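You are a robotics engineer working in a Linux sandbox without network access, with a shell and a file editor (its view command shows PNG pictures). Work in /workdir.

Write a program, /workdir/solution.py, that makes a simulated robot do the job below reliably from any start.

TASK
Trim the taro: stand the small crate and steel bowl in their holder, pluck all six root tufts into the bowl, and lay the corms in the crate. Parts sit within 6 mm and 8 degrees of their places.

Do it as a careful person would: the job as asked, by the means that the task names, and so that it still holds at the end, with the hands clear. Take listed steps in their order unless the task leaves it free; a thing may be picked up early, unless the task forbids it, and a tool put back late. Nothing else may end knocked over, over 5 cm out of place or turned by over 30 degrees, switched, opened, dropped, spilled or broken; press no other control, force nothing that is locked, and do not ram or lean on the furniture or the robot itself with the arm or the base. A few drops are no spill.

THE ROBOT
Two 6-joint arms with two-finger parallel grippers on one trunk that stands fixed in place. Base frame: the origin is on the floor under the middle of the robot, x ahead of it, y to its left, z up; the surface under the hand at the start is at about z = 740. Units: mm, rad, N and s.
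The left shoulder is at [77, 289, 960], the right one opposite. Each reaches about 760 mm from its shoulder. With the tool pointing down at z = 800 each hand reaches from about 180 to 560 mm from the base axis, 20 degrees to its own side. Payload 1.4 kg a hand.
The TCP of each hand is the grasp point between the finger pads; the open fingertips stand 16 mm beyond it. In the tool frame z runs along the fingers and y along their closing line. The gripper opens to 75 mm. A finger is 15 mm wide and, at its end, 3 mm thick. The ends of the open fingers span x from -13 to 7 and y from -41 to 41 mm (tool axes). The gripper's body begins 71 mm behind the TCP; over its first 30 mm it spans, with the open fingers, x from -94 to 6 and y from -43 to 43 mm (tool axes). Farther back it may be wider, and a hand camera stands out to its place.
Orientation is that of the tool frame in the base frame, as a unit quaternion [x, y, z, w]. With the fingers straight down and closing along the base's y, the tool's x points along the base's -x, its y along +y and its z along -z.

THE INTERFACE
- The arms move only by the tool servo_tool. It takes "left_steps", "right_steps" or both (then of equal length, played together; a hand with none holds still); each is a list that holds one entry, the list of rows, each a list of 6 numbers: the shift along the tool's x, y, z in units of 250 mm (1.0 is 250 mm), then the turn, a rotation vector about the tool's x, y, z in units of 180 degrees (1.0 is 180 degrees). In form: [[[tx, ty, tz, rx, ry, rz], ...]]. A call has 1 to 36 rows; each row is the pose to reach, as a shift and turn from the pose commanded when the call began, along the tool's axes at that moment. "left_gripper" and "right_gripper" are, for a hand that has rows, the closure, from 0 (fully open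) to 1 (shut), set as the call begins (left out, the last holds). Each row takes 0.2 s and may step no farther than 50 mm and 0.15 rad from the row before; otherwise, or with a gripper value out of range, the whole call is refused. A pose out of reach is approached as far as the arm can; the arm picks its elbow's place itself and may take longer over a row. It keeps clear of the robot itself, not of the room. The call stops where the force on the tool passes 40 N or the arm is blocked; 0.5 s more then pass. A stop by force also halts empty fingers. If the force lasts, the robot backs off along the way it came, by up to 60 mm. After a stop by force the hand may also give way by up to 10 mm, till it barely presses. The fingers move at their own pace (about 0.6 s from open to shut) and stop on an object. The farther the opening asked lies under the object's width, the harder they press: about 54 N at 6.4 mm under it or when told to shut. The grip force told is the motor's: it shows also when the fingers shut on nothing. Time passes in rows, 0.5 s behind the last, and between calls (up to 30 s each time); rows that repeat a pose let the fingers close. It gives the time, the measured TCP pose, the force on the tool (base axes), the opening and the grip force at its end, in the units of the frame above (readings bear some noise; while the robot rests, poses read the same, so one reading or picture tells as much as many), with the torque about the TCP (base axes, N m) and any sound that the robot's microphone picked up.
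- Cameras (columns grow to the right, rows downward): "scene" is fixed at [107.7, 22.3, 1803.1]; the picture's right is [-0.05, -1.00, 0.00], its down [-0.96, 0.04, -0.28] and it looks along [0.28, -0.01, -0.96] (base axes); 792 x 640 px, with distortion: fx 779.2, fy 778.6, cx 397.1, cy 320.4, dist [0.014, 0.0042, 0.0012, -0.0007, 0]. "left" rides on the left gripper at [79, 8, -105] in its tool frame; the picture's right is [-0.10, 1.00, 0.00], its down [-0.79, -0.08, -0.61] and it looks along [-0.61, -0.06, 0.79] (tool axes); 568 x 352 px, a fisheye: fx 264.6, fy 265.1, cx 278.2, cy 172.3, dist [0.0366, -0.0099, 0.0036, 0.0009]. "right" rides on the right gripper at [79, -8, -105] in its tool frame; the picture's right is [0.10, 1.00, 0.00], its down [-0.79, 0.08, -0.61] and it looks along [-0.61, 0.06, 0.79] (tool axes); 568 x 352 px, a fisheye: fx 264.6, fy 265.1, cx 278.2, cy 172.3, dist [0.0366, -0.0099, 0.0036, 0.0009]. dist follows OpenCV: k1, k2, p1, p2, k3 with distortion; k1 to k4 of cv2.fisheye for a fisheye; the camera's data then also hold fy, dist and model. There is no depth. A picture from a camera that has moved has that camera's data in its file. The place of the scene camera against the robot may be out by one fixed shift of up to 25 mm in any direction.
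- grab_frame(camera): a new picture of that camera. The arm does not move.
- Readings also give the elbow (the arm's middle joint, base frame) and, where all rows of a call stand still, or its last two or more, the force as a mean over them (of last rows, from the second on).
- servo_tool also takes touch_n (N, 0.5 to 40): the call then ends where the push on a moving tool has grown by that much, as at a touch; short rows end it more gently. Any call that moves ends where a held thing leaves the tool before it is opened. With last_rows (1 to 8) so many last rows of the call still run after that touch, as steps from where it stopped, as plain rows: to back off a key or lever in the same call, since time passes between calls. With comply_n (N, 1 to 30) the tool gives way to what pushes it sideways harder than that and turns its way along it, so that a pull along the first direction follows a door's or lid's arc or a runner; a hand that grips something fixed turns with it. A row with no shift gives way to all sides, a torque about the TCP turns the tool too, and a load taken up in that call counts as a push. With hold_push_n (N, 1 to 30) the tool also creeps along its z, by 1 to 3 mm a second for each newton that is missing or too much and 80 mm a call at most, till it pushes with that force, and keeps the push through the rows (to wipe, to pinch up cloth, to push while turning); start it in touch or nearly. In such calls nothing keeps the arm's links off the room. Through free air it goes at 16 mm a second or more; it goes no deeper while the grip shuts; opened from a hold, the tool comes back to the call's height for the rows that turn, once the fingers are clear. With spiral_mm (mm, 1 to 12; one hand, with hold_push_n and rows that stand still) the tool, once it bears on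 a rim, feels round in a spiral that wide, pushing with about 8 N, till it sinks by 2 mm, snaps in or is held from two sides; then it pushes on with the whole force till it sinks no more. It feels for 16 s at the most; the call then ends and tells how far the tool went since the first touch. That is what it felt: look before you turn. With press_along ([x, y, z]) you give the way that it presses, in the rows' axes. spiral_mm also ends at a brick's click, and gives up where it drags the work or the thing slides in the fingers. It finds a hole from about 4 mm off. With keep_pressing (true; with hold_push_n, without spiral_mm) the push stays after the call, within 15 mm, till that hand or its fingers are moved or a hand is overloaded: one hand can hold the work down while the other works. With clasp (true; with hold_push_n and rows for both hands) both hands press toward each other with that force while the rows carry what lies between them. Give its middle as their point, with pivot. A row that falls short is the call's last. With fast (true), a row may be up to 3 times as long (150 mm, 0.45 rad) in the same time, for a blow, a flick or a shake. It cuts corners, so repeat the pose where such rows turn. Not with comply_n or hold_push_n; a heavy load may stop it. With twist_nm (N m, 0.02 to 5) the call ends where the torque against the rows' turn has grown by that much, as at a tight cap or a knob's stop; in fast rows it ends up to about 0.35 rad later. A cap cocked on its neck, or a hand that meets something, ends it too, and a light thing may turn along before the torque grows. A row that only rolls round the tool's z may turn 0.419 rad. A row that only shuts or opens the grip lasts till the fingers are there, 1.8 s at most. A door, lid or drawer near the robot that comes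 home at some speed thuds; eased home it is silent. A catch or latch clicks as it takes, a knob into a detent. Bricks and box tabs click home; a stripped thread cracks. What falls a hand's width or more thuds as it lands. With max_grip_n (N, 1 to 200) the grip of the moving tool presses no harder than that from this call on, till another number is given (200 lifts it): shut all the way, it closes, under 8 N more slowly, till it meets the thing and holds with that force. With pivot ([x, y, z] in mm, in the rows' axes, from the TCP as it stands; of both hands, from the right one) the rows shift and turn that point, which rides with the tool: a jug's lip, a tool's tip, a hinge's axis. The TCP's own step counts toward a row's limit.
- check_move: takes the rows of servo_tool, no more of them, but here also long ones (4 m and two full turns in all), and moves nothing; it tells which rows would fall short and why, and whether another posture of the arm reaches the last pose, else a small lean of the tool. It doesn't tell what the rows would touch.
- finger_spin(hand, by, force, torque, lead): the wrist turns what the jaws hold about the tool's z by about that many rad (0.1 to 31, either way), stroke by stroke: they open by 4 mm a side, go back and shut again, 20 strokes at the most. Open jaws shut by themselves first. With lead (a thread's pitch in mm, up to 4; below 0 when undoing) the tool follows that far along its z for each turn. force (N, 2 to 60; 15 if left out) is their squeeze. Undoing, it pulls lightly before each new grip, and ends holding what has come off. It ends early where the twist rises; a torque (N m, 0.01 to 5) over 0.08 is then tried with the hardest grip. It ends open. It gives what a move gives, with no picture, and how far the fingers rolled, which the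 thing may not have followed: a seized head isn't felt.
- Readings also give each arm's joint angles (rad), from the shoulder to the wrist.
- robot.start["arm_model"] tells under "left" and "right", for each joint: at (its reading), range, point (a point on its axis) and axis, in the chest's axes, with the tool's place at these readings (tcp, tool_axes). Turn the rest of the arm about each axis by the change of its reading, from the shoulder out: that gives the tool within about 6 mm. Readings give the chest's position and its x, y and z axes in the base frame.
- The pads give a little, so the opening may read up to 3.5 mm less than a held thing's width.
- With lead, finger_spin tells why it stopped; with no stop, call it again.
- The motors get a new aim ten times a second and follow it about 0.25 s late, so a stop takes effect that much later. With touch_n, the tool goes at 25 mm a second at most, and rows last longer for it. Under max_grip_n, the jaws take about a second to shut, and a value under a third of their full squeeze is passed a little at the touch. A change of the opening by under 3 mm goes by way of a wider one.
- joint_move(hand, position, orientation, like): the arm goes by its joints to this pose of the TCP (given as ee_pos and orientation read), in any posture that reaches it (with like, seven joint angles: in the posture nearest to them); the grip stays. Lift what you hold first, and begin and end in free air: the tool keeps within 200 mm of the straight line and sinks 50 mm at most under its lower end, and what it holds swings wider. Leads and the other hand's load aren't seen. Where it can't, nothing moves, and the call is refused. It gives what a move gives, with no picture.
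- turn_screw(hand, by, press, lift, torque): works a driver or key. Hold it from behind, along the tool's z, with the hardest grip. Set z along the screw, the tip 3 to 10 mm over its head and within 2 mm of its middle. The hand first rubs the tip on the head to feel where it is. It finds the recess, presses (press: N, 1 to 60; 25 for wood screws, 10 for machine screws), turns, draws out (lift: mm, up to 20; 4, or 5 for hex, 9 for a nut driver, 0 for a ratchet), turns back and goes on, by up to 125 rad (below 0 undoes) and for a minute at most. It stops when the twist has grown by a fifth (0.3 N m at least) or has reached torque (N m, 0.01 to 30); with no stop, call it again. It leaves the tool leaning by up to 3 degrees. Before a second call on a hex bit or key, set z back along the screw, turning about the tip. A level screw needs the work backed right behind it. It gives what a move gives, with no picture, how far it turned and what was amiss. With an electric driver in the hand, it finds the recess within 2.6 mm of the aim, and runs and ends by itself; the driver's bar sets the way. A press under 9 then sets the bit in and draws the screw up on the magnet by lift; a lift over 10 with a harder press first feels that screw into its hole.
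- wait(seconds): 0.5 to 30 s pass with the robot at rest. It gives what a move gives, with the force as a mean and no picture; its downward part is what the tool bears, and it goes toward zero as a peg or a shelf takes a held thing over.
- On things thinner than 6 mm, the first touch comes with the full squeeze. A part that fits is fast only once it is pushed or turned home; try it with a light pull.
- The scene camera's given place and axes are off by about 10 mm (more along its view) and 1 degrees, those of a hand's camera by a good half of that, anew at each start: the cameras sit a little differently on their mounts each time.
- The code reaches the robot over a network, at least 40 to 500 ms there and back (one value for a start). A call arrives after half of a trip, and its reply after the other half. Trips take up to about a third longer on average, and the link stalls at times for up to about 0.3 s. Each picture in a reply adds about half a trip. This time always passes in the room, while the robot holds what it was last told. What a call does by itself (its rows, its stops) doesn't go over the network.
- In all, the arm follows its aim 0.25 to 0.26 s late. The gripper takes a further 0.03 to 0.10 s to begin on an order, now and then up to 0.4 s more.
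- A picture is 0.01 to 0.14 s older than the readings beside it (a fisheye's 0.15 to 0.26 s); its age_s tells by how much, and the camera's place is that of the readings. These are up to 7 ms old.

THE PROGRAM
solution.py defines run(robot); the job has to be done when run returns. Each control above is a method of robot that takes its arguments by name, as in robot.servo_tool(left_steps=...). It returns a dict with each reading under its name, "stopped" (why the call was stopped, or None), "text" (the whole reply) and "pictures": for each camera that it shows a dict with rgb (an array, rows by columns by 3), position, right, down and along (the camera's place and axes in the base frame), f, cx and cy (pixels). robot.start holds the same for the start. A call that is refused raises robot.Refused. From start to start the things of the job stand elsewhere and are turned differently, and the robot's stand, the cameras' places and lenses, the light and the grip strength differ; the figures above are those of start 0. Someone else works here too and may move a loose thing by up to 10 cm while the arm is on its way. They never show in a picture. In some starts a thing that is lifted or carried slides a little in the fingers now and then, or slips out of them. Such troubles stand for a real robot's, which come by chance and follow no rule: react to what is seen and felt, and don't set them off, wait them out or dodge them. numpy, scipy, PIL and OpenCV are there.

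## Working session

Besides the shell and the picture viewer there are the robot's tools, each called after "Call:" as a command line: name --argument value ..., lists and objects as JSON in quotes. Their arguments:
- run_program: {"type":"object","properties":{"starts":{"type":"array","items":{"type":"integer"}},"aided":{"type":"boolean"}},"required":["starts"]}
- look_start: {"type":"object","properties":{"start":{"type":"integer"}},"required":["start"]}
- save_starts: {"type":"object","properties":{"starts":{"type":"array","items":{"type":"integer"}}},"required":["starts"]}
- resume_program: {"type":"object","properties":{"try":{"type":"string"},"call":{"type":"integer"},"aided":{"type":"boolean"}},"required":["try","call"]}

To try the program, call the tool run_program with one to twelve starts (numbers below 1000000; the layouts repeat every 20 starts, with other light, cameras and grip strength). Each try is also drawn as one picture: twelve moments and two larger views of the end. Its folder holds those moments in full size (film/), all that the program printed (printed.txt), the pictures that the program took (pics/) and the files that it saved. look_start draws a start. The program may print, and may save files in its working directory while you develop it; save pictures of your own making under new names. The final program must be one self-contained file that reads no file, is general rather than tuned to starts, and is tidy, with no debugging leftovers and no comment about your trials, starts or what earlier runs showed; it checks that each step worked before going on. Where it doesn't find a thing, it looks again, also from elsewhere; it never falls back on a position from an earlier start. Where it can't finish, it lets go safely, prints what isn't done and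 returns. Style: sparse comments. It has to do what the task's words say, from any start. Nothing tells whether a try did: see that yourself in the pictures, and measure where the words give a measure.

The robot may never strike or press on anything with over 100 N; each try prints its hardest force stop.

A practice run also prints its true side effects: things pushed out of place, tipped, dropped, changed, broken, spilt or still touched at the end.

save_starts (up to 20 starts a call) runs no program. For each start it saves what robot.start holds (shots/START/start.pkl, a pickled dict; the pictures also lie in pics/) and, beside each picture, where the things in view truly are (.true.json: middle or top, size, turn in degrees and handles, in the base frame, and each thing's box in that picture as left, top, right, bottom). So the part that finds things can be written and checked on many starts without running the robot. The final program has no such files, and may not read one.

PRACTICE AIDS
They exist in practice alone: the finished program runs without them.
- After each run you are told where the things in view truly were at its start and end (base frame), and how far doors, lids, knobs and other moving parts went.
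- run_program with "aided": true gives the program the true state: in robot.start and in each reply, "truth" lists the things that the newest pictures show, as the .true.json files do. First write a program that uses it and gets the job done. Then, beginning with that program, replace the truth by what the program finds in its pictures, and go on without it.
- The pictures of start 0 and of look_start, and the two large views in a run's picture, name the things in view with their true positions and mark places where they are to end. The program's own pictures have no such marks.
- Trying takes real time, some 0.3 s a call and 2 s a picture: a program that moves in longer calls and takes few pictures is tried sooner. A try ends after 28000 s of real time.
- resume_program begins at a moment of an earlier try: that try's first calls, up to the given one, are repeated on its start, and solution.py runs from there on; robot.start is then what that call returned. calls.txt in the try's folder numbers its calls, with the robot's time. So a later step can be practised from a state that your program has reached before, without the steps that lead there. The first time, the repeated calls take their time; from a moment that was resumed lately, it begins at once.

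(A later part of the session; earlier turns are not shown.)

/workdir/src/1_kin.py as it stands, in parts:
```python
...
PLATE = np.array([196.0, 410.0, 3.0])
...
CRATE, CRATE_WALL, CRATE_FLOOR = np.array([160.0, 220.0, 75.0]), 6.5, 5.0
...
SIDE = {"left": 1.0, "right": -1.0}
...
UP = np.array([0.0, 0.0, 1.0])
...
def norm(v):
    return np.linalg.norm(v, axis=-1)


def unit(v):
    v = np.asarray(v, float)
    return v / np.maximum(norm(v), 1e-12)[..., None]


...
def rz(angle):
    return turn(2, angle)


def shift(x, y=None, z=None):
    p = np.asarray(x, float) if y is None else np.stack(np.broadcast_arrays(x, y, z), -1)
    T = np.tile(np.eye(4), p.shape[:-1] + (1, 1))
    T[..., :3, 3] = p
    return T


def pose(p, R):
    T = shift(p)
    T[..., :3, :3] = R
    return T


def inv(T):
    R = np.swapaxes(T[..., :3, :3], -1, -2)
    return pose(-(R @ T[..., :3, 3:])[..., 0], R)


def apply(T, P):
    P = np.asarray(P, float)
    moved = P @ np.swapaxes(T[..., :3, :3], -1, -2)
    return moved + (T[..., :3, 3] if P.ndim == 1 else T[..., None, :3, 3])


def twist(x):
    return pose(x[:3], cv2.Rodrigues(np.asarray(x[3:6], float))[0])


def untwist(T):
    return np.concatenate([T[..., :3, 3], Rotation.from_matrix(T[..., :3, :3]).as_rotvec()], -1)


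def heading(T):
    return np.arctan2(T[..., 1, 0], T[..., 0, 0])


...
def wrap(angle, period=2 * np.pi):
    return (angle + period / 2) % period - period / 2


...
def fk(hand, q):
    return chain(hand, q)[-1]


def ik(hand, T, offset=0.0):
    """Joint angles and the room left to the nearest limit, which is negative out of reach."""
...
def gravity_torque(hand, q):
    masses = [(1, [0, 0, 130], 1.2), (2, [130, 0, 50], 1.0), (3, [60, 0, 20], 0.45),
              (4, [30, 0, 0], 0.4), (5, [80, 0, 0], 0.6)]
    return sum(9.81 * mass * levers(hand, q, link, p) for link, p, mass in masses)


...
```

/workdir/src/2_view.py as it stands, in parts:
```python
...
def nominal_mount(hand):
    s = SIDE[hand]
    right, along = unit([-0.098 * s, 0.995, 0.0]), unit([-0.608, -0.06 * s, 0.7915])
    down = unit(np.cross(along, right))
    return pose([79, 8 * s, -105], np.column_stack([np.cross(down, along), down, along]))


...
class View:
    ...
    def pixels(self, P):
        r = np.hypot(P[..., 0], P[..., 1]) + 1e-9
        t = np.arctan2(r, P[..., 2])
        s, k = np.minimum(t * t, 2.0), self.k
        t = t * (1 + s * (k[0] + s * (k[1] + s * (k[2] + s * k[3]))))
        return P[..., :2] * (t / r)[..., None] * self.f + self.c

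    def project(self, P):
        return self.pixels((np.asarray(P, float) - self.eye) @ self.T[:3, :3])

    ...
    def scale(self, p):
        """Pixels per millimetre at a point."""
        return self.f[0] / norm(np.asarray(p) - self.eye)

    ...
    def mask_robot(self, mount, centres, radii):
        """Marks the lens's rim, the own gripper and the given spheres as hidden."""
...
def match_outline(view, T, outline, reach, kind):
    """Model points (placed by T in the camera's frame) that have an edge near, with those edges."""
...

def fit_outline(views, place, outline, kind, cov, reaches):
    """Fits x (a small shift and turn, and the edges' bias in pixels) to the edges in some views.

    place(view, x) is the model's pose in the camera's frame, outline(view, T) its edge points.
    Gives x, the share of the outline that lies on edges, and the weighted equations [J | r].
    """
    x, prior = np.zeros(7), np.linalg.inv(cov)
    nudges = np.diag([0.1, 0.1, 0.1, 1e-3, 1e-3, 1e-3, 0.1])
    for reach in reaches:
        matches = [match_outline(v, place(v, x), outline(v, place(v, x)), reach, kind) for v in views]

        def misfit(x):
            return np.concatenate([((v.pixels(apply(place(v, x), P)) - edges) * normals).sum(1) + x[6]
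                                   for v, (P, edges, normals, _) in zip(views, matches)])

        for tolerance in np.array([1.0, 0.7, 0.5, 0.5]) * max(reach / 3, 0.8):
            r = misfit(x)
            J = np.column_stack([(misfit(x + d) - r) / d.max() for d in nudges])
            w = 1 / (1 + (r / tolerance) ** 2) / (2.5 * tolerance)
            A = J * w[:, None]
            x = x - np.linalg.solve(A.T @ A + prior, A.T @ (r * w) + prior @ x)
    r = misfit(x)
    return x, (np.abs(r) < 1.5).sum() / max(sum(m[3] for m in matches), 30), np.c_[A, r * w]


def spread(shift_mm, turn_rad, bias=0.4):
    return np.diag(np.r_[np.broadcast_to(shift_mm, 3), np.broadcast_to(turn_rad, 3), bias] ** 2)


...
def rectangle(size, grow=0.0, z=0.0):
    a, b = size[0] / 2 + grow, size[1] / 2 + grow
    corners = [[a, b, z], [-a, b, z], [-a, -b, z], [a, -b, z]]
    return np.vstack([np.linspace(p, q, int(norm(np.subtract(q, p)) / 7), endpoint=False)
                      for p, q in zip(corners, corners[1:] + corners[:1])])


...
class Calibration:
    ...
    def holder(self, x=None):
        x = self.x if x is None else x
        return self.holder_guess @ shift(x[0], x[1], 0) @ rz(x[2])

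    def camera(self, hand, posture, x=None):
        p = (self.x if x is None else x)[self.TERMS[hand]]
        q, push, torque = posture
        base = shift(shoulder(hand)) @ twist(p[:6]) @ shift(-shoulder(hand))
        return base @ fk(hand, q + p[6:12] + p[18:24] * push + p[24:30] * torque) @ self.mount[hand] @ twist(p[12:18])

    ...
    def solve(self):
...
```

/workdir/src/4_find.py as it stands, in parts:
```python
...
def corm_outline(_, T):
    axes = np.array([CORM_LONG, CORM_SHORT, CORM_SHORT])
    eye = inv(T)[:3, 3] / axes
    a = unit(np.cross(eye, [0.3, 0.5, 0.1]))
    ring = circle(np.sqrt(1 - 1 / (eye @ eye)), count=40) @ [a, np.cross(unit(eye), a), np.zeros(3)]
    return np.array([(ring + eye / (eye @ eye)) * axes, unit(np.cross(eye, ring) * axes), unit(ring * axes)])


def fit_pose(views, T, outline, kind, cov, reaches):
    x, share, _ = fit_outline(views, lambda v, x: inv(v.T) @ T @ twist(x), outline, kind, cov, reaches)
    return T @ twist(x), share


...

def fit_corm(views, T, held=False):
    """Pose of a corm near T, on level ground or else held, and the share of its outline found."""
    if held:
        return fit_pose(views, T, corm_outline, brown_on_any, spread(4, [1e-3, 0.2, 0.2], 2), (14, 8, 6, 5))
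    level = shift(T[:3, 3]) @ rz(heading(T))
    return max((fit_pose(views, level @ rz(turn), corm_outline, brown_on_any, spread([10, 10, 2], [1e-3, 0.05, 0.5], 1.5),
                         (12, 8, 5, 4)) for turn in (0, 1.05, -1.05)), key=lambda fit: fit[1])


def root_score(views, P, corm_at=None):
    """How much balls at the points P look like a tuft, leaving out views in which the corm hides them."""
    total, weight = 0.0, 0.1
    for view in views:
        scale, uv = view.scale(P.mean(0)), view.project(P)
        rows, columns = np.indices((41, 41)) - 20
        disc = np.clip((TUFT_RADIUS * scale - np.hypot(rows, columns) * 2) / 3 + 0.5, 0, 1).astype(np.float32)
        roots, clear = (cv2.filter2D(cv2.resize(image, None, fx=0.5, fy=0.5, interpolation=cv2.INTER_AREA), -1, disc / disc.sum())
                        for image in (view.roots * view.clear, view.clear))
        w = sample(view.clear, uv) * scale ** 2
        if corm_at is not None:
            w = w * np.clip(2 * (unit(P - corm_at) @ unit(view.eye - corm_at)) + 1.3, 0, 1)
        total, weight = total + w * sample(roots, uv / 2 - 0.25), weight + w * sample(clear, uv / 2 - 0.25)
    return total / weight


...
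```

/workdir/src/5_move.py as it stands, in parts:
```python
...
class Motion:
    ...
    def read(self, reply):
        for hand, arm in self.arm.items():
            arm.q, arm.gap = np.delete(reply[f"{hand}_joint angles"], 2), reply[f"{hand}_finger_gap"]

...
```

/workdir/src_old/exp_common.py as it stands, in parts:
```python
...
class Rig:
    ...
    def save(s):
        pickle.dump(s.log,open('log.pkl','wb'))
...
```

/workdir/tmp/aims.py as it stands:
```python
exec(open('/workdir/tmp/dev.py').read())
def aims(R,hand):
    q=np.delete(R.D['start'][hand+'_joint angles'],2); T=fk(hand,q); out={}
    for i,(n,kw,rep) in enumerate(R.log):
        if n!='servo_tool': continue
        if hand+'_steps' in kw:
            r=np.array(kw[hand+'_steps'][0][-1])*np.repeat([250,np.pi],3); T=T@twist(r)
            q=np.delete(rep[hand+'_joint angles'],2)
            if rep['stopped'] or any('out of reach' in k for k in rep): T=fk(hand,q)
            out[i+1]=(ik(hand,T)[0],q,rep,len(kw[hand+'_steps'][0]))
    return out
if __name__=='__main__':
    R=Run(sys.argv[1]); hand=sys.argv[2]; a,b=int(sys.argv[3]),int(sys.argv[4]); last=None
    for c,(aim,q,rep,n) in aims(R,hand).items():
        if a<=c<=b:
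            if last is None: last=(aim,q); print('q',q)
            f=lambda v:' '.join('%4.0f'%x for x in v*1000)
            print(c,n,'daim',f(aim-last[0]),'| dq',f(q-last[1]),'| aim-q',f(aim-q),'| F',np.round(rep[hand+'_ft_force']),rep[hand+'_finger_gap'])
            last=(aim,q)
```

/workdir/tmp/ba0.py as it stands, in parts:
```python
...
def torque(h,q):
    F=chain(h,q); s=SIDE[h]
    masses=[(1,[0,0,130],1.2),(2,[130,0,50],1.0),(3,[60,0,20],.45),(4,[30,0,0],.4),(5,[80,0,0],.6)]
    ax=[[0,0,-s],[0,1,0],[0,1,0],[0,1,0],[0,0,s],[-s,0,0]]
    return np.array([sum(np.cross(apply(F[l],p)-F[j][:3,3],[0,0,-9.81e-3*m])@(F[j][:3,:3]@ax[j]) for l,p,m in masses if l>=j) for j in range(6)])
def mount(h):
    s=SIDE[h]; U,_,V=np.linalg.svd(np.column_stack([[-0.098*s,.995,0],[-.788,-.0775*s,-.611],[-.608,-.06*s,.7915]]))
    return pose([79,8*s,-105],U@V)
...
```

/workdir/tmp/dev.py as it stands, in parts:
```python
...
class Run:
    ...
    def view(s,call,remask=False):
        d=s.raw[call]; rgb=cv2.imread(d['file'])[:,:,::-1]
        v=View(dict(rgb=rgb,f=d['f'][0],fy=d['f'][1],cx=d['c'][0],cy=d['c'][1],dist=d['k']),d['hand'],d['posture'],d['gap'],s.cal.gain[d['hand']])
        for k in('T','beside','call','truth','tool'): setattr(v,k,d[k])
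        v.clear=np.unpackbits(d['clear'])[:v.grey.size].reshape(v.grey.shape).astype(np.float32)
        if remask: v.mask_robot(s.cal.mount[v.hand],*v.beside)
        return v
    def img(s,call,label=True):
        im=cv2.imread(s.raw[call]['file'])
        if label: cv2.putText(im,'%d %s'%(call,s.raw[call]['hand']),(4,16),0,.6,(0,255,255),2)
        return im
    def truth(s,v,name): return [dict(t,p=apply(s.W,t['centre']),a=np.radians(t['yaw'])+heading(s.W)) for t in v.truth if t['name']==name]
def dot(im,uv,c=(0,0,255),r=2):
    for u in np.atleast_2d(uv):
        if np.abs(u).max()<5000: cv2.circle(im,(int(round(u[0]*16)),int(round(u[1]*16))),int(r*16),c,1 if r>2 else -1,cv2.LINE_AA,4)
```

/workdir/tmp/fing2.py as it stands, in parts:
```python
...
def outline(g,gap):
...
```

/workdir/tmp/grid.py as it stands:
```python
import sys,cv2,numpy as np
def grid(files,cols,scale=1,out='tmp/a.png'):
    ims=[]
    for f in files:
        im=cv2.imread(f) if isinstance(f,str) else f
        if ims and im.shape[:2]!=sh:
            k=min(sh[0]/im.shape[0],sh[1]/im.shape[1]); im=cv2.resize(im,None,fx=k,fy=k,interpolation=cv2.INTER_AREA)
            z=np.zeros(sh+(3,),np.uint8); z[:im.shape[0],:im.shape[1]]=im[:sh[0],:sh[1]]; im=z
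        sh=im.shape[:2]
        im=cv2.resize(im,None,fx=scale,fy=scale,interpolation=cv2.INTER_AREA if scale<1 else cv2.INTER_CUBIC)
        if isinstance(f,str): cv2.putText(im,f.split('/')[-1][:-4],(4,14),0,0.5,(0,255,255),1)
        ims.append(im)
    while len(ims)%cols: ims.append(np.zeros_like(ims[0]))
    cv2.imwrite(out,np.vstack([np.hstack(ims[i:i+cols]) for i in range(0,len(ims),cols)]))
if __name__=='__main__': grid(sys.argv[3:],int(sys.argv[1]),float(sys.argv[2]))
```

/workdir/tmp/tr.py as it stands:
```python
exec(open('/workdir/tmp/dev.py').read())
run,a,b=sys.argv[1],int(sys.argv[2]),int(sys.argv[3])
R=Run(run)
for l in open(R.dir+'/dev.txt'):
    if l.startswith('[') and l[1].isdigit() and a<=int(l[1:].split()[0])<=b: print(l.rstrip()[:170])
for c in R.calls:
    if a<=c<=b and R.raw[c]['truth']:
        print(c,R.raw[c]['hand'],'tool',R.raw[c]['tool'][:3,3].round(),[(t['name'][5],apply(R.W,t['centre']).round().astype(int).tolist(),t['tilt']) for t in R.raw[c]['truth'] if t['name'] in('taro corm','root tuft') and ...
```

```bash
cd /workdir && grep -h "in crate" runs/007_*/dev.txt | tr '\n' ' '; python tmp/tr.py 007_start1 42 44 >/dev/null; cat > tmp/a1.py <<'E'
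exec(open('/workdir/tmp/dev.py').read())
def show(R,c):
    v=R.view(c); im=R.img(c).astype(np.float32)
    im*= (0.45+0.55*v.clear)[...,None]
    im=im.clip(0,255).astype(np.uint8)
    cs,_=cv2.findContours(v.brown.astype(np.uint8),cv2.RETR_LIST,cv2.CHAIN_APPROX_NONE); cv2.drawContours(im,cs,-1,(0,255,0),1)
    for t in R.truth(v,'taro corm'): dot(im,v.project(t['p']))
    return im
ims=[]
for run in ('007_start0','007_start1','007_start7','007_start10'):
    R=Run(run); cs=[int(l[1:].split()[0]) for l in open(R.dir+'/dev.txt') if 'in crate' in l]
    ims+=[show(R,c) for c in (cs[2],cs[-1])]
for run,cs in (('007_start1',(42,44)),('007_start10',(98,100))):
    R=Run(run); ims+=[show(R,c) for c in cs]
    for c in cs: print([t['centre'] for t in R.raw[c]['truth'] if t['name']=='small crate'])
grid(ims,3,.9)
E
python tmp/a1.py
```

```text
[420 811s]   in crate 1 of 1 [434 842s]   in crate 2 of 2 [449 877s]   in crate 3 of 3 [467 917s]   in crate 4 of 4 [481 946s]   in crate 5 of 5 [497 978s]   in crate 6 of 6 [591 1267s]   in crate 1 of 1 [606 1300s]   in crate 2 of 2 [624 1341s]   in crate 3 of 3 [639 1376s]   in crate 4 of 4 [653 1412s]   in crate 4 of 5 [674 1457s]   in crate 4 of 6 [540 979s]   in crate 1 of 1 [557 1012s]   in crate 2 of 2 [576 1051s]   in crate 3 of 3 [596 1090s]   in crate 3 of 4 [612 1125s]   in crate 4 of 5 [652 1210s]   in crate 1 of 1 [666 1239s]   in crate 2 of 2 [683 1277s]   in crate 3 of 3 [700 1309s]   in crate 4 of 4 [715 1340s]   in crate 4 of 5 [733 1377s]   in crate 4 of 6 [[526.0, 324.0, 777.0]]
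[[570.0, 259.0, 777.0]]
[[623.0, 9.0, 786.0]]
[[623.0, 9.0, 786.0]]
```

View /workdir/tmp/a.png

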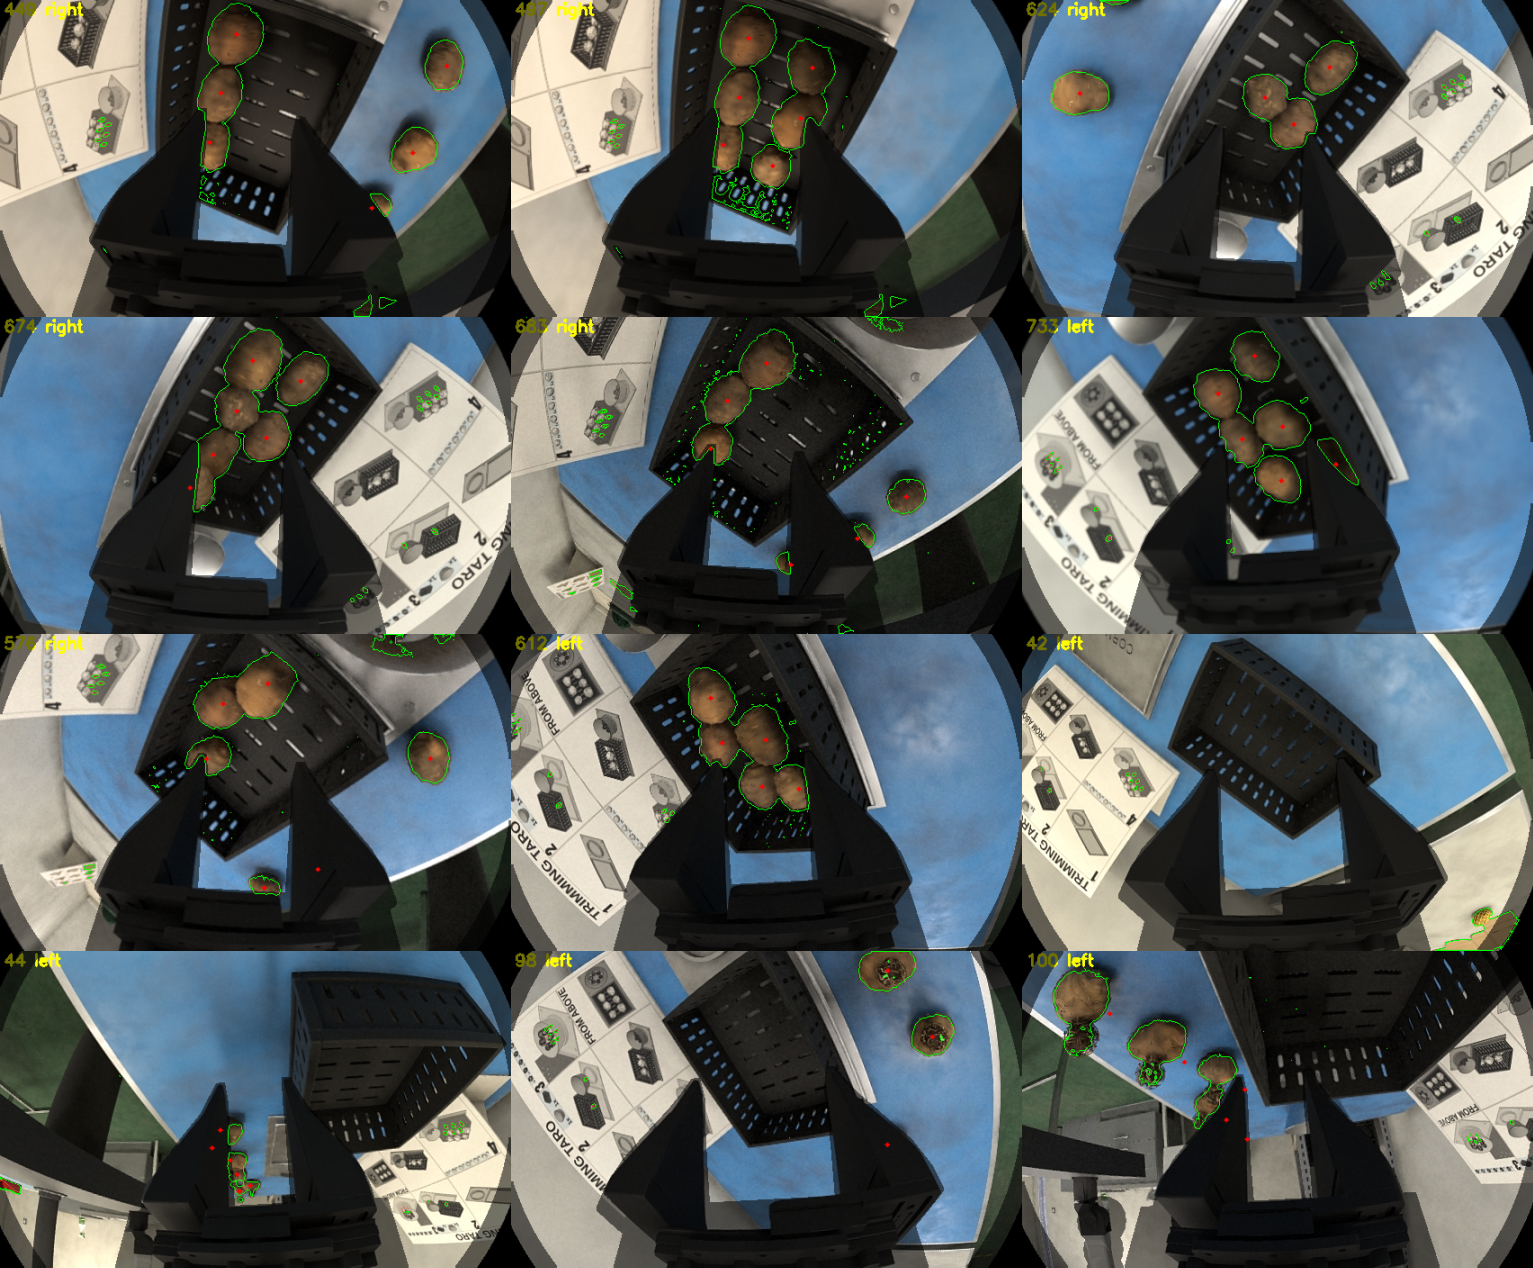

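```bash
cd /workdir && python tmp/aims.py 007_start10 left 94 104; cat > tmp/a2.py <<'E'
exec(open('/workdir/tmp/dev.py').read())
R=Run('007_start10')
n,kw,rep=R.log[98]; print(n,rep.get('time'),R.log[96][2]['time'],{k:v for k,v in rep.items() if k!='truth' and 'right' not in k})
print((np.array(kw['left_steps'][0])*np.repeat([250,np.pi],3))[-6:])
print(open(R.raw[100]['file'][:-4]+'.json').read()[:600])
E
python tmp/a2.py
```

```text
q [0.53 0.71 1.12 0.82 1.6  1.64]
97 14 daim    0    0    0    0    0    0 | dq    0    0    0    0    0    0 | aim-q   -3    6    9  -19   -0    8 | F [-4.  3. -2.] 74.9
99 25 daim  -94  246 -148   26 -555 -2711 | dq  -92  281 -134   23 -546 -2701 | aim-q   -4  -29   -6  -16   -9   -2 | F [ 9. -4. -0.] 35.9
101 4 daim  -26  -32  -13   99   -5  -36 | dq  -25  -52    1   66   -4  -30 | aim-q   -6   -9  -20   17  -10   -8 | F [ 0. -0. -1.] 35.9
102 17 daim -898 -944  859  423  554 1120 | dq -902 -948  836  433  536 1101 | aim-q   -2   -5    3    6    8   11 | F [2. 1. 1.] 35.9
103 13 daim 1406   27  -20   -0  -21   -2 | dq 1394   25  -28    8  -16    9 | aim-q   10   -3   12   -2    3    0 | F [1. 0. 0.] 74.9
servo_tool 157.5 151.4 {'stopped': None, 'time': 157.5, 'left_ee_pos': [534.4, 25.1, 831.7], 'left_orientation': [0.681, 0.669, -0.193, 0.228], 'left_ft_force': [8.6, -3.6, -0.4], 'left_torque': [0.03, 0.04, -0.02], 'left_finger_gap': 35.9, 'left_finger_force': 0.0, 'left_joint angles': [0.435, 0.991, 0.0, 0.983, 0.84, 1.051, -1.066], 'left_elbow': [279.0, 197.9, 1103.8], "left joints allow a turn about the tool's z of": [0.873, -3.142], 'chest position': [0.0, 0.2, 960.2], 'chest axes': [[1.0, 0.0, 0.0], [0.0, 1.0, 0.0], [0.0, 0.0, 1.0]]}
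[[-44.83   5.72  -2.14   0.59   0.35   2.48]
 [-45.06   4.55  -1.93   0.61   0.34   2.51]
 [-44.03  14.69  32.64   0.62   0.32   2.52]
 [-42.88  39.46  68.88   0.62   0.32   2.52]
 [-42.57  47.17  77.08   0.62   0.32   2.52]
 [-42.57  47.17  77.08   0.62   0.32   2.52]]
{"position": [541.6, 150.1, 873.4], "right": [0.9911, -0.0814, 0.105], "down": [-0.1249, -0.3018, 0.9452], "along": [-0.0453, -0.9498, -0.3093], "f": 264.6, "cx": 278.2, "cy": 172.3, "fy": 265.1, "dist": [0.0366, -0.0099, 0.0036, 0.0009], "model": "fisheye", "age_s": 0.23}
```

```bash
cd /workdir && cat > tmp/a2.py <<'E'
exec(open('/workdir/tmp/dev.py').read())
for run in ('007_start0','007_start1','007_start7','007_start10'):
  R=Run(run)
  for hand in SIDE:
    D={}
    for c in R.calls:
        d=R.raw[c]
        if d['hand']!=hand: continue
        j=json.load(open(d['file'][:-4]+'.json')); C=pose(j['position'],np.column_stack([j['right'],j['down'],j['along']]))
        D[c]=untwist(inv(nominal_mount(hand))@inv(fk(hand,d['posture'][0]))@C)
    X=np.array(list(D.values())); m=np.median(X,0)
    print(run,hand,'sd',(np.median(np.abs(X-m),0)*[1,1,1,1e3,1e3,1e3]),[(c,((x-m)*[1,1,1,1e3,1e3,1e3]).round().tolist()) for c,x in D.items() if norm((x-m)*[1,1,1,300,300,300])>3])
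R=Run('007_start10'); v=R.view(100)
print(untwist(inv(R.cal.camera('left',v.posture))@v.T), v.posture)
print([(t['name'],t['centre']) for t in v.truth])
print([(t['name'],t['centre']) for t in R.raw[98]['truth']])
E
python tmp/a2.py
```

```text
007_start0 left sd [0.99 0.55 0.24 0.69 0.55 0.45] []
007_start0 right sd [0.2  0.17 0.15 0.67 0.83 0.6 ] []
007_start1 left sd [0.56 0.72 0.48 0.78 0.78 0.76] [(20, [-1.0, 0.0, -2.0, 1.0, 7.0, 4.0]), (22, [1.0, 0.0, -0.0, -7.0, 7.0, -5.0])]
007_start1 right sd [0.16 0.24 0.19 0.83 0.79 0.51] []
007_start7 left sd [0.5  0.79 0.64 0.93 0.89 0.77] [(80, [-1.0, -3.0, -1.0, -1.0, -4.0, -2.0]), (97, [-2.0, 1.0, 2.0, -3.0, 1.0, -1.0]), (149, [-1.0, -3.0, -1.0, 1.0, -2.0, -1.0])]
007_start7 right sd [0.22 0.27 0.2  1.53 0.99 1.01] []
007_start10 left sd [0.71 0.63 0.37 0.67 0.63 0.56] [(26, [-3.0, -0.0, 1.0, -2.0, 0.0, 1.0]), (42, [-3.0, -1.0, 0.0, -2.0, -1.0, 0.0]), (98, [-4.0, -0.0, 1.0, -1.0, -0.0, -0.0]), (184, [0.0, -3.0, -1.0, 1.0, 0.0, -1.0]), (197, [-3.0, -1.0, -1.0, -2.0, -1.0, -0.0]), (304, [-3.0, -1.0, -1.0, -1.0, 0.0, -1.0]), (428, [-3.0, -1.0, -1.0, -2.0, -1.0, -1.0]), (480, [-3.0, -1.0, -1.0, -0.0, 0.0, -2.0]), (521, [-3.0, -1.0, -1.0, -2.0, 2.0, 0.0]), (523, [-3.0, -1.0, -0.0, -0.0, 1.0, 1.0]), (596, [-3.0, -1.0, 1.0, -2.0, 1.0, 0.0]), (598, [-3.0, 0.0, -0.0, -2.0, -0.0, -0.0]), (612, [-3.0, -1.0, 0.0, 0.0, -0.0, -1.0]), (811, [-3.0, -0.0, 1.0, -2.0, -1.0, 1.0]), (825, [-3.0, -1.0, 0.0, -1.0, 0.0, 2.0])]
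007_start10 right sd [0.2  0.19 0.2  0.82 0.61 0.55] []
[-0.58  0.08  0.65  0.   -0.    0.  ] (array([ 0.43,  0.99,  0.98,  0.84,  1.05, -1.07]), array([-0.98, -1.  , -0.99, -1.  , -1.  , -0.77]), array([ 0.  , 12.06,  5.47,  0.57,  0.28,  0.  ]))
[('small crate', [623.0, 9.0, 786.0]), ('steel bowl', [627.0, -356.0, 771.0]), ('taro corm', [519.0, 198.0, 761.0]), ('root tuft', [520.0, 209.0, 796.0]), ('taro corm', [427.0, 54.0, 760.0]), ('root tuft', [429.0, 43.0, 791.0]), ('taro corm', [450.0, -28.0, 759.0]), ('root tuft', [449.0, -27.0, 793.0]), ('taro corm', [491.0, -109.0, 758.0]), ('root tuft', [482.0, -119.0, 786.0]), ('taro corm', [437.0, -396.0, 760.0]), ('root tuft', [442.0, -394.0, 794.0]), ('taro corm', [435.0, -225.0, 759.0]), ('root tuft', [424.0, -215.0, 789.0]), ('leaflet', [887.0, -85.0, 873.0])]
[('small crate', [623.0, 9.0, 786.0]), ('steel bowl', [627.0, -356.0, 771.0]), ('taro corm', [519.0, 198.0, 761.0]), ('root tuft', [520.0, 209.0, 796.0]), ('taro corm', [427.0, 54.0, 760.0]), ('root tuft', [429.0, 43.0, 791.0]), ('taro corm', [450.0, -28.0, 759.0]), ('root tuft', [449.0, -27.0, 793.0]), ('taro corm', [491.0, -109.0, 758.0]), ('root tuft', [482.0, -119.0, 786.0]), ('taro corm', [437.0, -396.0, 760.0]), ('root tuft', [442.0, -394.0, 794.0]), ('taro corm', [435.0, -225.0, 759.0]), ('root tuft', [424.0, -215.0, 789.0]), ('leaflet', [887.0, -85.0, 873.0])]
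```

```bash
cd /workdir && cat > tmp/a1.py <<'E'
exec(open('/workdir/tmp/dev.py').read())
R=Run('007_start10'); v=R.view(100); im=R.img(100)
im=(255*(im/255.)**.6).astype(np.uint8)
for n in('taro corm','root tuft'):
  for t in R.truth(v,n): dot(im,v.project(t['p']))
t=R.truth(v,'small crate')[0]; C=shift(t['p']-UP*37.5)@rz(t['a']+np.pi/2)
dot(im,v.project(apply(C,rectangle(CRATE,z=75))),(0,255,0),1)
dot(im,v.project(apply(R.cal.holder(),rectangle(PLATE,z=0))),(255,255,0),1)
grid([im],1,2)
E
python tmp/a1.py
```

```text
(no output)
```

View /workdir/tmp/a.png

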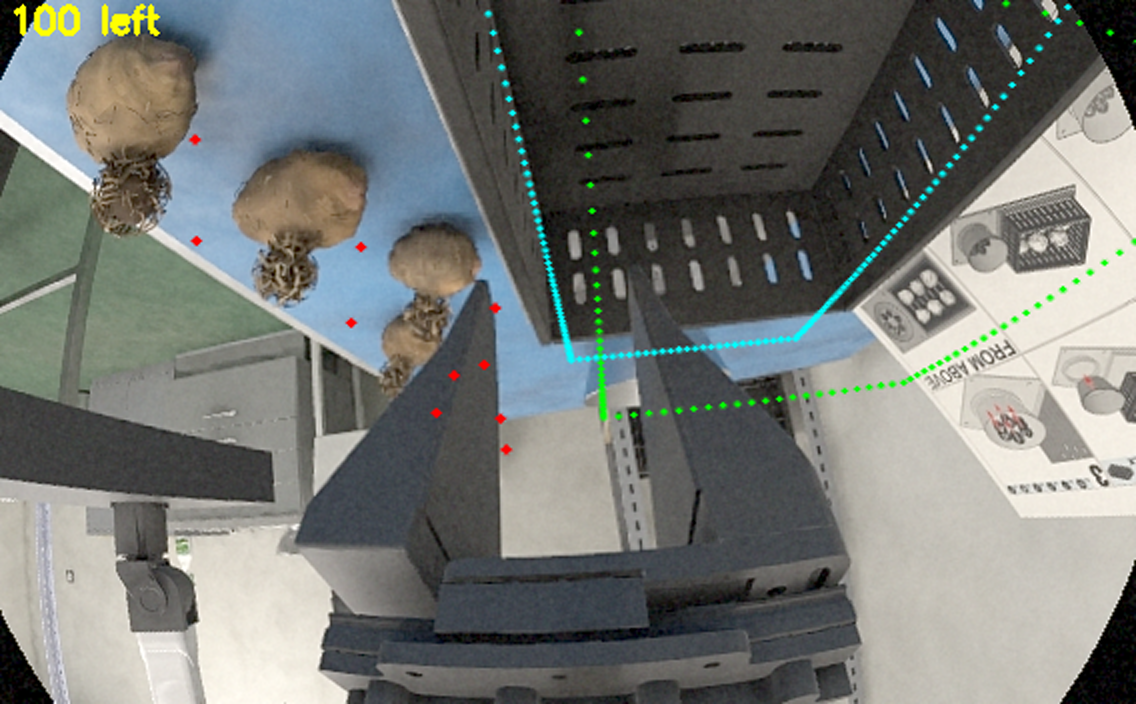

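```bash
cd /workdir && cat > tmp/a1.py <<'E'
exec(open('/workdir/tmp/dev.py').read())
R=Run('007_start10'); v=R.view(100)
P=apply(R.W,np.array([[427,54,760],[429,43,791],[450,-28,759],[449,-27,793],[491,-109,758],[482,-119,786],[435,-225,759],[424,-215,789],[623-80,9-110,819],[623+80,9-110,827]],float))
uv=np.array([(133,100),(131,198),(300,198),(285,272),(435,257),(428,315),(410,345),(397,377),(547,340),(850,310)])/2
T0=v.T.copy()
def f(x): v.T=T0@twist(x); return (v.project(P)-uv).ravel()
s=least_squares(f,np.zeros(6)); print(s.x,np.abs(s.fun).max())
q0=ik('left',T0@inv(R.cal.mount['left']))[0]; q1=ik('left',T0@twist(s.x)@inv(R.cal.mount['left']))[0]
print(q1-q0,(T0@twist(s.x))[:3,3]-T0[:3,3])
def g(x): v.T=fk('left',q0+x)@R.cal.mount['left']; return np.r_[(v.project(P)-uv).ravel(),x*8]
s=least_squares(g,np.zeros(6)); print(s.x,np.abs(s.fun).max())
import aims
A=aims.aims(R,'left'); T=fk('left',A[97][0])
for r in np.array(R.log[98][1]['left_steps'][0])[-9:]: print(ik('left',T@twist(r*np.repeat([250,np.pi],3)))[0]-A[99][0])
E
python tmp/a1.py; grep -E "^ *(9[6-9]|10[01])[ :]" runs/007_start10/calls.txt | cut -c1-200
```

```text
[17.19 22.76 -3.57 -0.03  0.04  0.08] 2.6360863642854895
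[-0.   -0.02 -0.05 -0.02  0.    0.01] [15.19 -5.32 23.82]
[-0.   -0.02 -0.05 -0.02  0.    0.01] 2.625175093065181
[ 0.01  0.06 -0.47  0.41  0.09  0.44]
[ 0.    0.07 -0.5   0.43  0.06  0.3 ]
[-0.    0.09 -0.54  0.46  0.03  0.17]
[-0.01  0.11 -0.57  0.48  0.01  0.03]
[-0.01  0.11 -0.58  0.49  0.   -0.  ]
[-0.    0.05 -0.31  0.26  0.   -0.  ]
[-0.    0.01 -0.06  0.05  0.   -0.  ]
[-0.  0.  0. -0.  0.  0.]
[-0.  0.  0. -0.  0.  0.]
96 145.3 s grab_frame
97 151.4 s servo_tool
98 151.5 s grab_frame
99 157.5 s servo_tool
100 157.6 s grab_frame
101 159.0 s servo_tool
```

```bash
cd /workdir && cat > tmp/fr.py <<'E'
exec(open('/workdir/tmp/dev.py').read())
import aims, matplotlib; 
E
python -c "import matplotlib" 2>&1; cat > tmp/fr.py <<'E'
exec(open('/workdir/tmp/dev.py').read())
import aims
rows=[]
for run in sys.argv[1:]:
  R=Run(run)
  for hand in SIDE:
    A=aims.aims(R,hand); last=None
    for c,(aim,q,rep,n) in A.items():
        if last is not None and rep[hand+'_finger_force']<2 and n>1:
            T=fk(hand,last[0]); path=np.array([last[0]]+[ik(hand,T@twist(r*np.repeat([250,np.pi],3)))[0] for r in np.array(R.log[c-1][1][hand+'_steps'][0])])
            d=np.diff(path,axis=0)[-4:]; tau=gravity_torque(hand,q)
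            for j in range(6):
                mono=(d[:,j]>=-1e-4).all() or (d[:,j]<=1e-4).all()
                if mono and np.abs(d).max()<.06 and abs(q[j]-last[1][j])>.004 and (q[j]-last[1][j])*d[:,j].sum()>0 and abs(d[:,j].sum())>.008:
                    rows.append((int(run.split('start')[1]),SIDE[hand],j,np.sign(d[:,j].sum()),tau[j],(aim[j]-q[j])*1000))
        last=(aim,q)
X=np.array(rows); np.save('/workdir/tmp/fr.npy',X)
for j in range(6):
    x=X[X[:,2]==j]; s,t,e=x[:,3],np.abs(x[:,4]),x[:,5]
    B=np.c_[s,s*t,np.ones(len(s)),x[:,4]]; w=np.linalg.lstsq(B,e,rcond=None)[0]
    print(j,len(x),'tau',np.percentile(x[:,4],[5,50,95]),'fric',w[:2],'bias',w[2:],'rms %.1f'%(e-B@w).std(),'per arm',[ '%.1f'%(np.mean((e*s)[m])/np.mean(B[m,:2]@w[:2]*s[m])) for k in np.unique(x[:,0]) for h in(1,-1) if (m:=(x[:,0]==k)&(x[:,1]==h)).sum()>3])
E
cd tmp && python fr.py 007_start0 007_start1 007_start7 007_start10
```

```text
Traceback (most recent call last):
  File "<string>", line 1, in <module>
    import matplotlib
ModuleNotFoundError: No module named 'matplotlib'
0 111 tau [0. 0. 0.] fric [4.27 0.  ] bias [-0.19  0.  ] rms 2.6 per arm ['1.3', '0.7', '1.2', '0.9', '1.0', '1.1', '0.7', '1.0']
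1 226 tau [ 7.75 10.39 12.57] fric [8.73 0.7 ] bias [-2.98  0.2 ] rms 5.7 per arm ['0.9', '1.0', '1.0', '1.0', '0.9', '1.0', '1.1', '1.0']
2 224 tau [3.66 4.77 5.65] fric [3.41 1.03] bias [-2.53  0.18] rms 6.9 per arm ['1.1', '0.8', '0.9', '0.9', '1.2', '0.9', '1.2', '1.0']
3 243 tau [-0.14  0.27  1.13] fric [5.81 4.09] bias [ 0.31 -1.63] rms 5.7 per arm ['1.0', '0.9', '0.8', '1.3', '0.7', '1.2', '0.7', '1.1']
4 61 tau [-0.21  0.01  0.23] fric [ 4.69 10.16] bias [ 0.18 -3.24] rms 2.6 per arm ['0.8', '0.8', '0.9', '0.9', '1.2', '1.3', '1.0', '1.1']
5 103 tau [-0.  0.  0.] fric [5.36 0.  ] bias [-0.66  0.  ] rms 3.9 per arm ['1.1', '1.1', '1.0', '1.0', '0.7', '1.1', '1.1', '1.0']
```

```bash
cd /workdir
python - <<'E'
import re
p='/workdir/src/2_view.py'; s=open(p).read()
old=s[s.index('def fit_outline('):s.index('def spread(')]
new='''def fit_outline(views, place, outline, kind, cov, reaches, grain=lambda view: 1.0):
    """Fits x (a small shift and turn, and the edges' bias) to the edges in some views.

    place(view, x) is the model's pose in the camera's frame, outline(view, T) its edge points,
    and grain(view) the pixels in one unit of the reaches and the bias.
    Gives x, the share of the outline that lies on edges, and the weighted equations [J | r].
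    """
    x, prior = np.zeros(7), np.linalg.inv(cov)
    nudges = np.diag([0.1, 0.1, 0.1, 1e-3, 1e-3, 1e-3, 0.1])
    for reach in reaches:
        matches = [match_outline(v, place(v, x), outline(v, place(v, x)), int(np.ceil(reach * grain(v))), kind) for v in views]

        def misfit(x):
            return np.concatenate([((v.pixels(apply(place(v, x), P)) - edges) * normals).sum(1) / grain(v) + x[6]
                                   for v, (P, edges, normals, _) in zip(views, matches)])

        for tolerance in np.array([1.0, 0.7, 0.5, 0.5]) * max(reach / 3, 0.8):
            r = misfit(x)
            J = np.column_stack([(misfit(x + d) - r) / d.max() for d in nudges])
            w = 1 / (1 + (r / tolerance) ** 2) / (2.5 * tolerance)
            A = J * w[:, None]
            x = x - np.linalg.solve(A.T @ A + prior, A.T @ (r * w) + prior @ x)
    r = misfit(x)
    return x, (np.abs(r) < 1.5).sum() / max(sum(m[3] for m in matches), 30), np.c_[A, r * w]


'''
s=s.replace(old,new); open(p,'w').write(s)
p='/workdir/src/4_find.py'; s=open(p).read()
s=s.replace('''def fit_pose(views, T, outline, kind, cov, reaches):
    x, share, _ = fit_outline(views, lambda v, x: inv(v.T) @ T @ twist(x), outline, kind, cov, reaches)
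''','''def fit_pose(views, T, *how):
    x, share, _ = fit_outline(views, lambda v, x: inv(v.T) @ T @ twist(x), *how)
''')
old=s[s.index('def fit_corm('):s.index('def root_score(')]
new='''def fit_corm(views, T, held=False):
    """Pose of a corm near T, on level ground or else held, and the share of its outline found."""
    def fit(start, cov):
        return fit_pose(views, start, corm_outline, brown_on_any, cov, (14, 9, 6, 5), lambda view: view.scale(T[:3, 3]))

    if held:
        return fit(T, spread(5, [1e-3, 0.2, 0.2], 1.2))
    level = shift(T[:3, 3]) @ rz(heading(T))
    return max((fit(level @ rz(turn), spread([10, 10, 1.5], [1e-3, 0.05, 0.5], 1.2)) for turn in (0, 1.05, -1.05)),
               key=lambda found: found[1])


'''
s=s.replace(old,new); open(p,'w').write(s)
E
cat > tmp/cf.py <<'E'
exec(open('/workdir/tmp/dev.py').read())
rng=np.random.default_rng(0); res={'table':[], 'held':[], 'none':[]}
for run in sys.argv[1:]:
    R=Run(run)
    for l in open(R.dir+'/dev.txt'):
        if 'refit corm 1' in l:
            c=int(l[1:].split()[0]); v=R.view(c); ts=R.truth(v,'taro corm')
            ahead=lambda t:norm(v.project(t['p'])-[278,125])
            t=min(ts,key=ahead)
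            if ahead(t)>70 or t['p'][2]>775: continue
            g=t['p']+np.r_[rng.normal(0,5,2),0]; g[2]=760
            T,sh=fit_corm([v],shift(g)@rz(t['a']+rng.normal(0,.3)))
            e=T[:3,3]-t['p']; ray=unit(t['p']-v.eye)
            res['table'].append((sh,norm(e[:2]),norm(e-ray*(e@ray)),abs(np.degrees(wrap(heading(T)-t['a'],np.pi))),c,int(run.split('start')[1])))
            g=t['p']+np.r_[unit(rng.normal(0,1,2))*rng.uniform(30,60),0]
            T,sh=fit_corm([v],shift(g))
            if min(norm(T[:3,3]-u['p']) for u in ts)>12 and norm(T[:3,3]-g)<25: res['none'].append((sh,0,0,0,c,int(run.split('start')[1])))
        if 'held share' in l:
            c=int(l[1:].split()[0]); vs=[R.view(c-1),R.view(c)]
            for v in vs: v.mask_robot(R.cal.mount[v.hand],np.zeros((0,3)),np.zeros(0))
            tool=vs[1].tool; ts=R.truth(vs[0],'taro corm'); t=min(ts,key=lambda t:norm(t['p']-tool[:3,3]))
            T0=tool@shift(-3,0,37)
            if t['p'][2]>800: T0[:3,3]=t['p']+rng.normal(0,3,3)
            T,sh=fit_corm(vs,T0,True)
            res['held' if t['p'][2]>800 else 'none'].append((sh,norm(T[:3,3]-t['p']),0,0,c,int(run.split('start')[1])))
for k,r in res.items():
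    r=np.array(r); print(k,len(r)); print(np.percentile(r[:,:4],[0,5,50,95,100],axis=0).T)
    print(r[np.argsort(r[:,0]*(-1 if k=='none' else 1))[:4]][:,[0,1,4,5]].tolist() and r[np.argsort(r[:,0]*(-1 if k=='none' else 1))[:4]][:,[0,1,4,5]])
E
time python tmp/cf.py 007_start0 007_start1 007_start7 007_start10
```

```text
table 180
[[ 0.28  0.4   0.65  0.95  1.  ]
 [ 0.18  0.45  2.55  6.52 13.08]
 [ 0.16  0.55  2.33  5.77  6.48]
 [ 0.12  0.93  8.45 30.46 85.8 ]]
[[  0.28  11.1  693.    10.  ]
 [  0.3    3.33 833.    10.  ]
 [  0.33   2.53 763.    10.  ]
 [  0.33   7.17 521.    10.  ]]
held 33
[[0.18 0.2  0.34 0.61 0.66]
 [1.09 1.4  3.45 6.99 7.47]
 [0.   0.   0.   0.   0.  ]
 [0.   0.   0.   0.   0.  ]]
[[  0.18   3.45 369.     1.  ]
 [  0.19   3.42 108.     0.  ]
 [  0.21   1.09 308.     0.  ]
 [  0.21   2.11 227.     1.  ]]
none 186
[[  0.     0.     0.     0.06   0.54]
 [  0.     0.     0.     0.   144.14]
 [  0.     0.     0.     0.     0.  ]
 [  0.     0.     0.     0.     0.  ]]
[[  0.54   0.   370.    10.  ]
 [  0.17   0.   419.     7.  ]
 [  0.17   0.   301.     0.  ]
 [  0.1    0.   212.     7.  ]]
real	0m27.232s
user	0m26.706s
sys	0m0.380s
```

```bash
cd /workdir && cat > tmp/a1.py <<'E'
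exec(open('/workdir/tmp/dev.py').read())
def show(R,v,T,p):
    im=R.img(v.call,False); im=(255*(im/255.)**.7).astype(np.uint8); K=3
    im=cv2.resize(im,None,fx=K,fy=K)
    cs,_=cv2.findContours(cv2.resize(v.brown,None,fx=K,fy=K).round().astype(np.uint8),cv2.RETR_LIST,cv2.CHAIN_APPROX_NONE); cv2.drawContours(im,cs,-1,(0,255,0),1)
    C=inv(v.T)@T; o=corm_outline(v,C); dot(im,v.pixels(apply(C,o[0]))*K+1,(255,255,0),1.5)
    P,e,n,_=match_outline(v,C,o,int(5*v.scale(p)),brown_on_any); dot(im,e*K+1,(0,0,255),2)
    u=(v.project(p)*K).astype(int); im=np.pad(im,((200,200),(200,200),(0,0)))[u[1]:u[1]+400,u[0]:u[0]+400].copy()
    cv2.putText(im,str(v.call),(4,16),0,.6,(0,255,255),2); return im
ims=[]
for run,cs in (('007_start1',(369,227)),('007_start0',(108,308))):
    R=Run(run)
    for c in cs:
        vs=[R.view(c-1),R.view(c)]
        for v in vs: v.mask_robot(R.cal.mount[v.hand],np.zeros((0,3)),np.zeros(0))
        tool=vs[1].tool; t=min(R.truth(vs[0],'taro corm'),key=lambda t:norm(t['p']-tool[:3,3])); T0=tool.copy(); T0[:3,3]=t['p']
        T,sh=fit_corm(vs,T0,True); ims+=[show(R,v,T,t['p']) for v in vs]
R=Run('007_start10')
for c in (693,833,763,521):
    v=R.view(c); t=min(R.truth(v,'taro corm'),key=lambda t:norm(v.project(t['p'])-[278,125])); T,sh=fit_corm([v],shift(t['p'])@rz(t['a'])); ims.append(show(R,v,T,t['p']))
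grid(ims,4)
E
python tmp/a1.py
```

```text
(no output)
```

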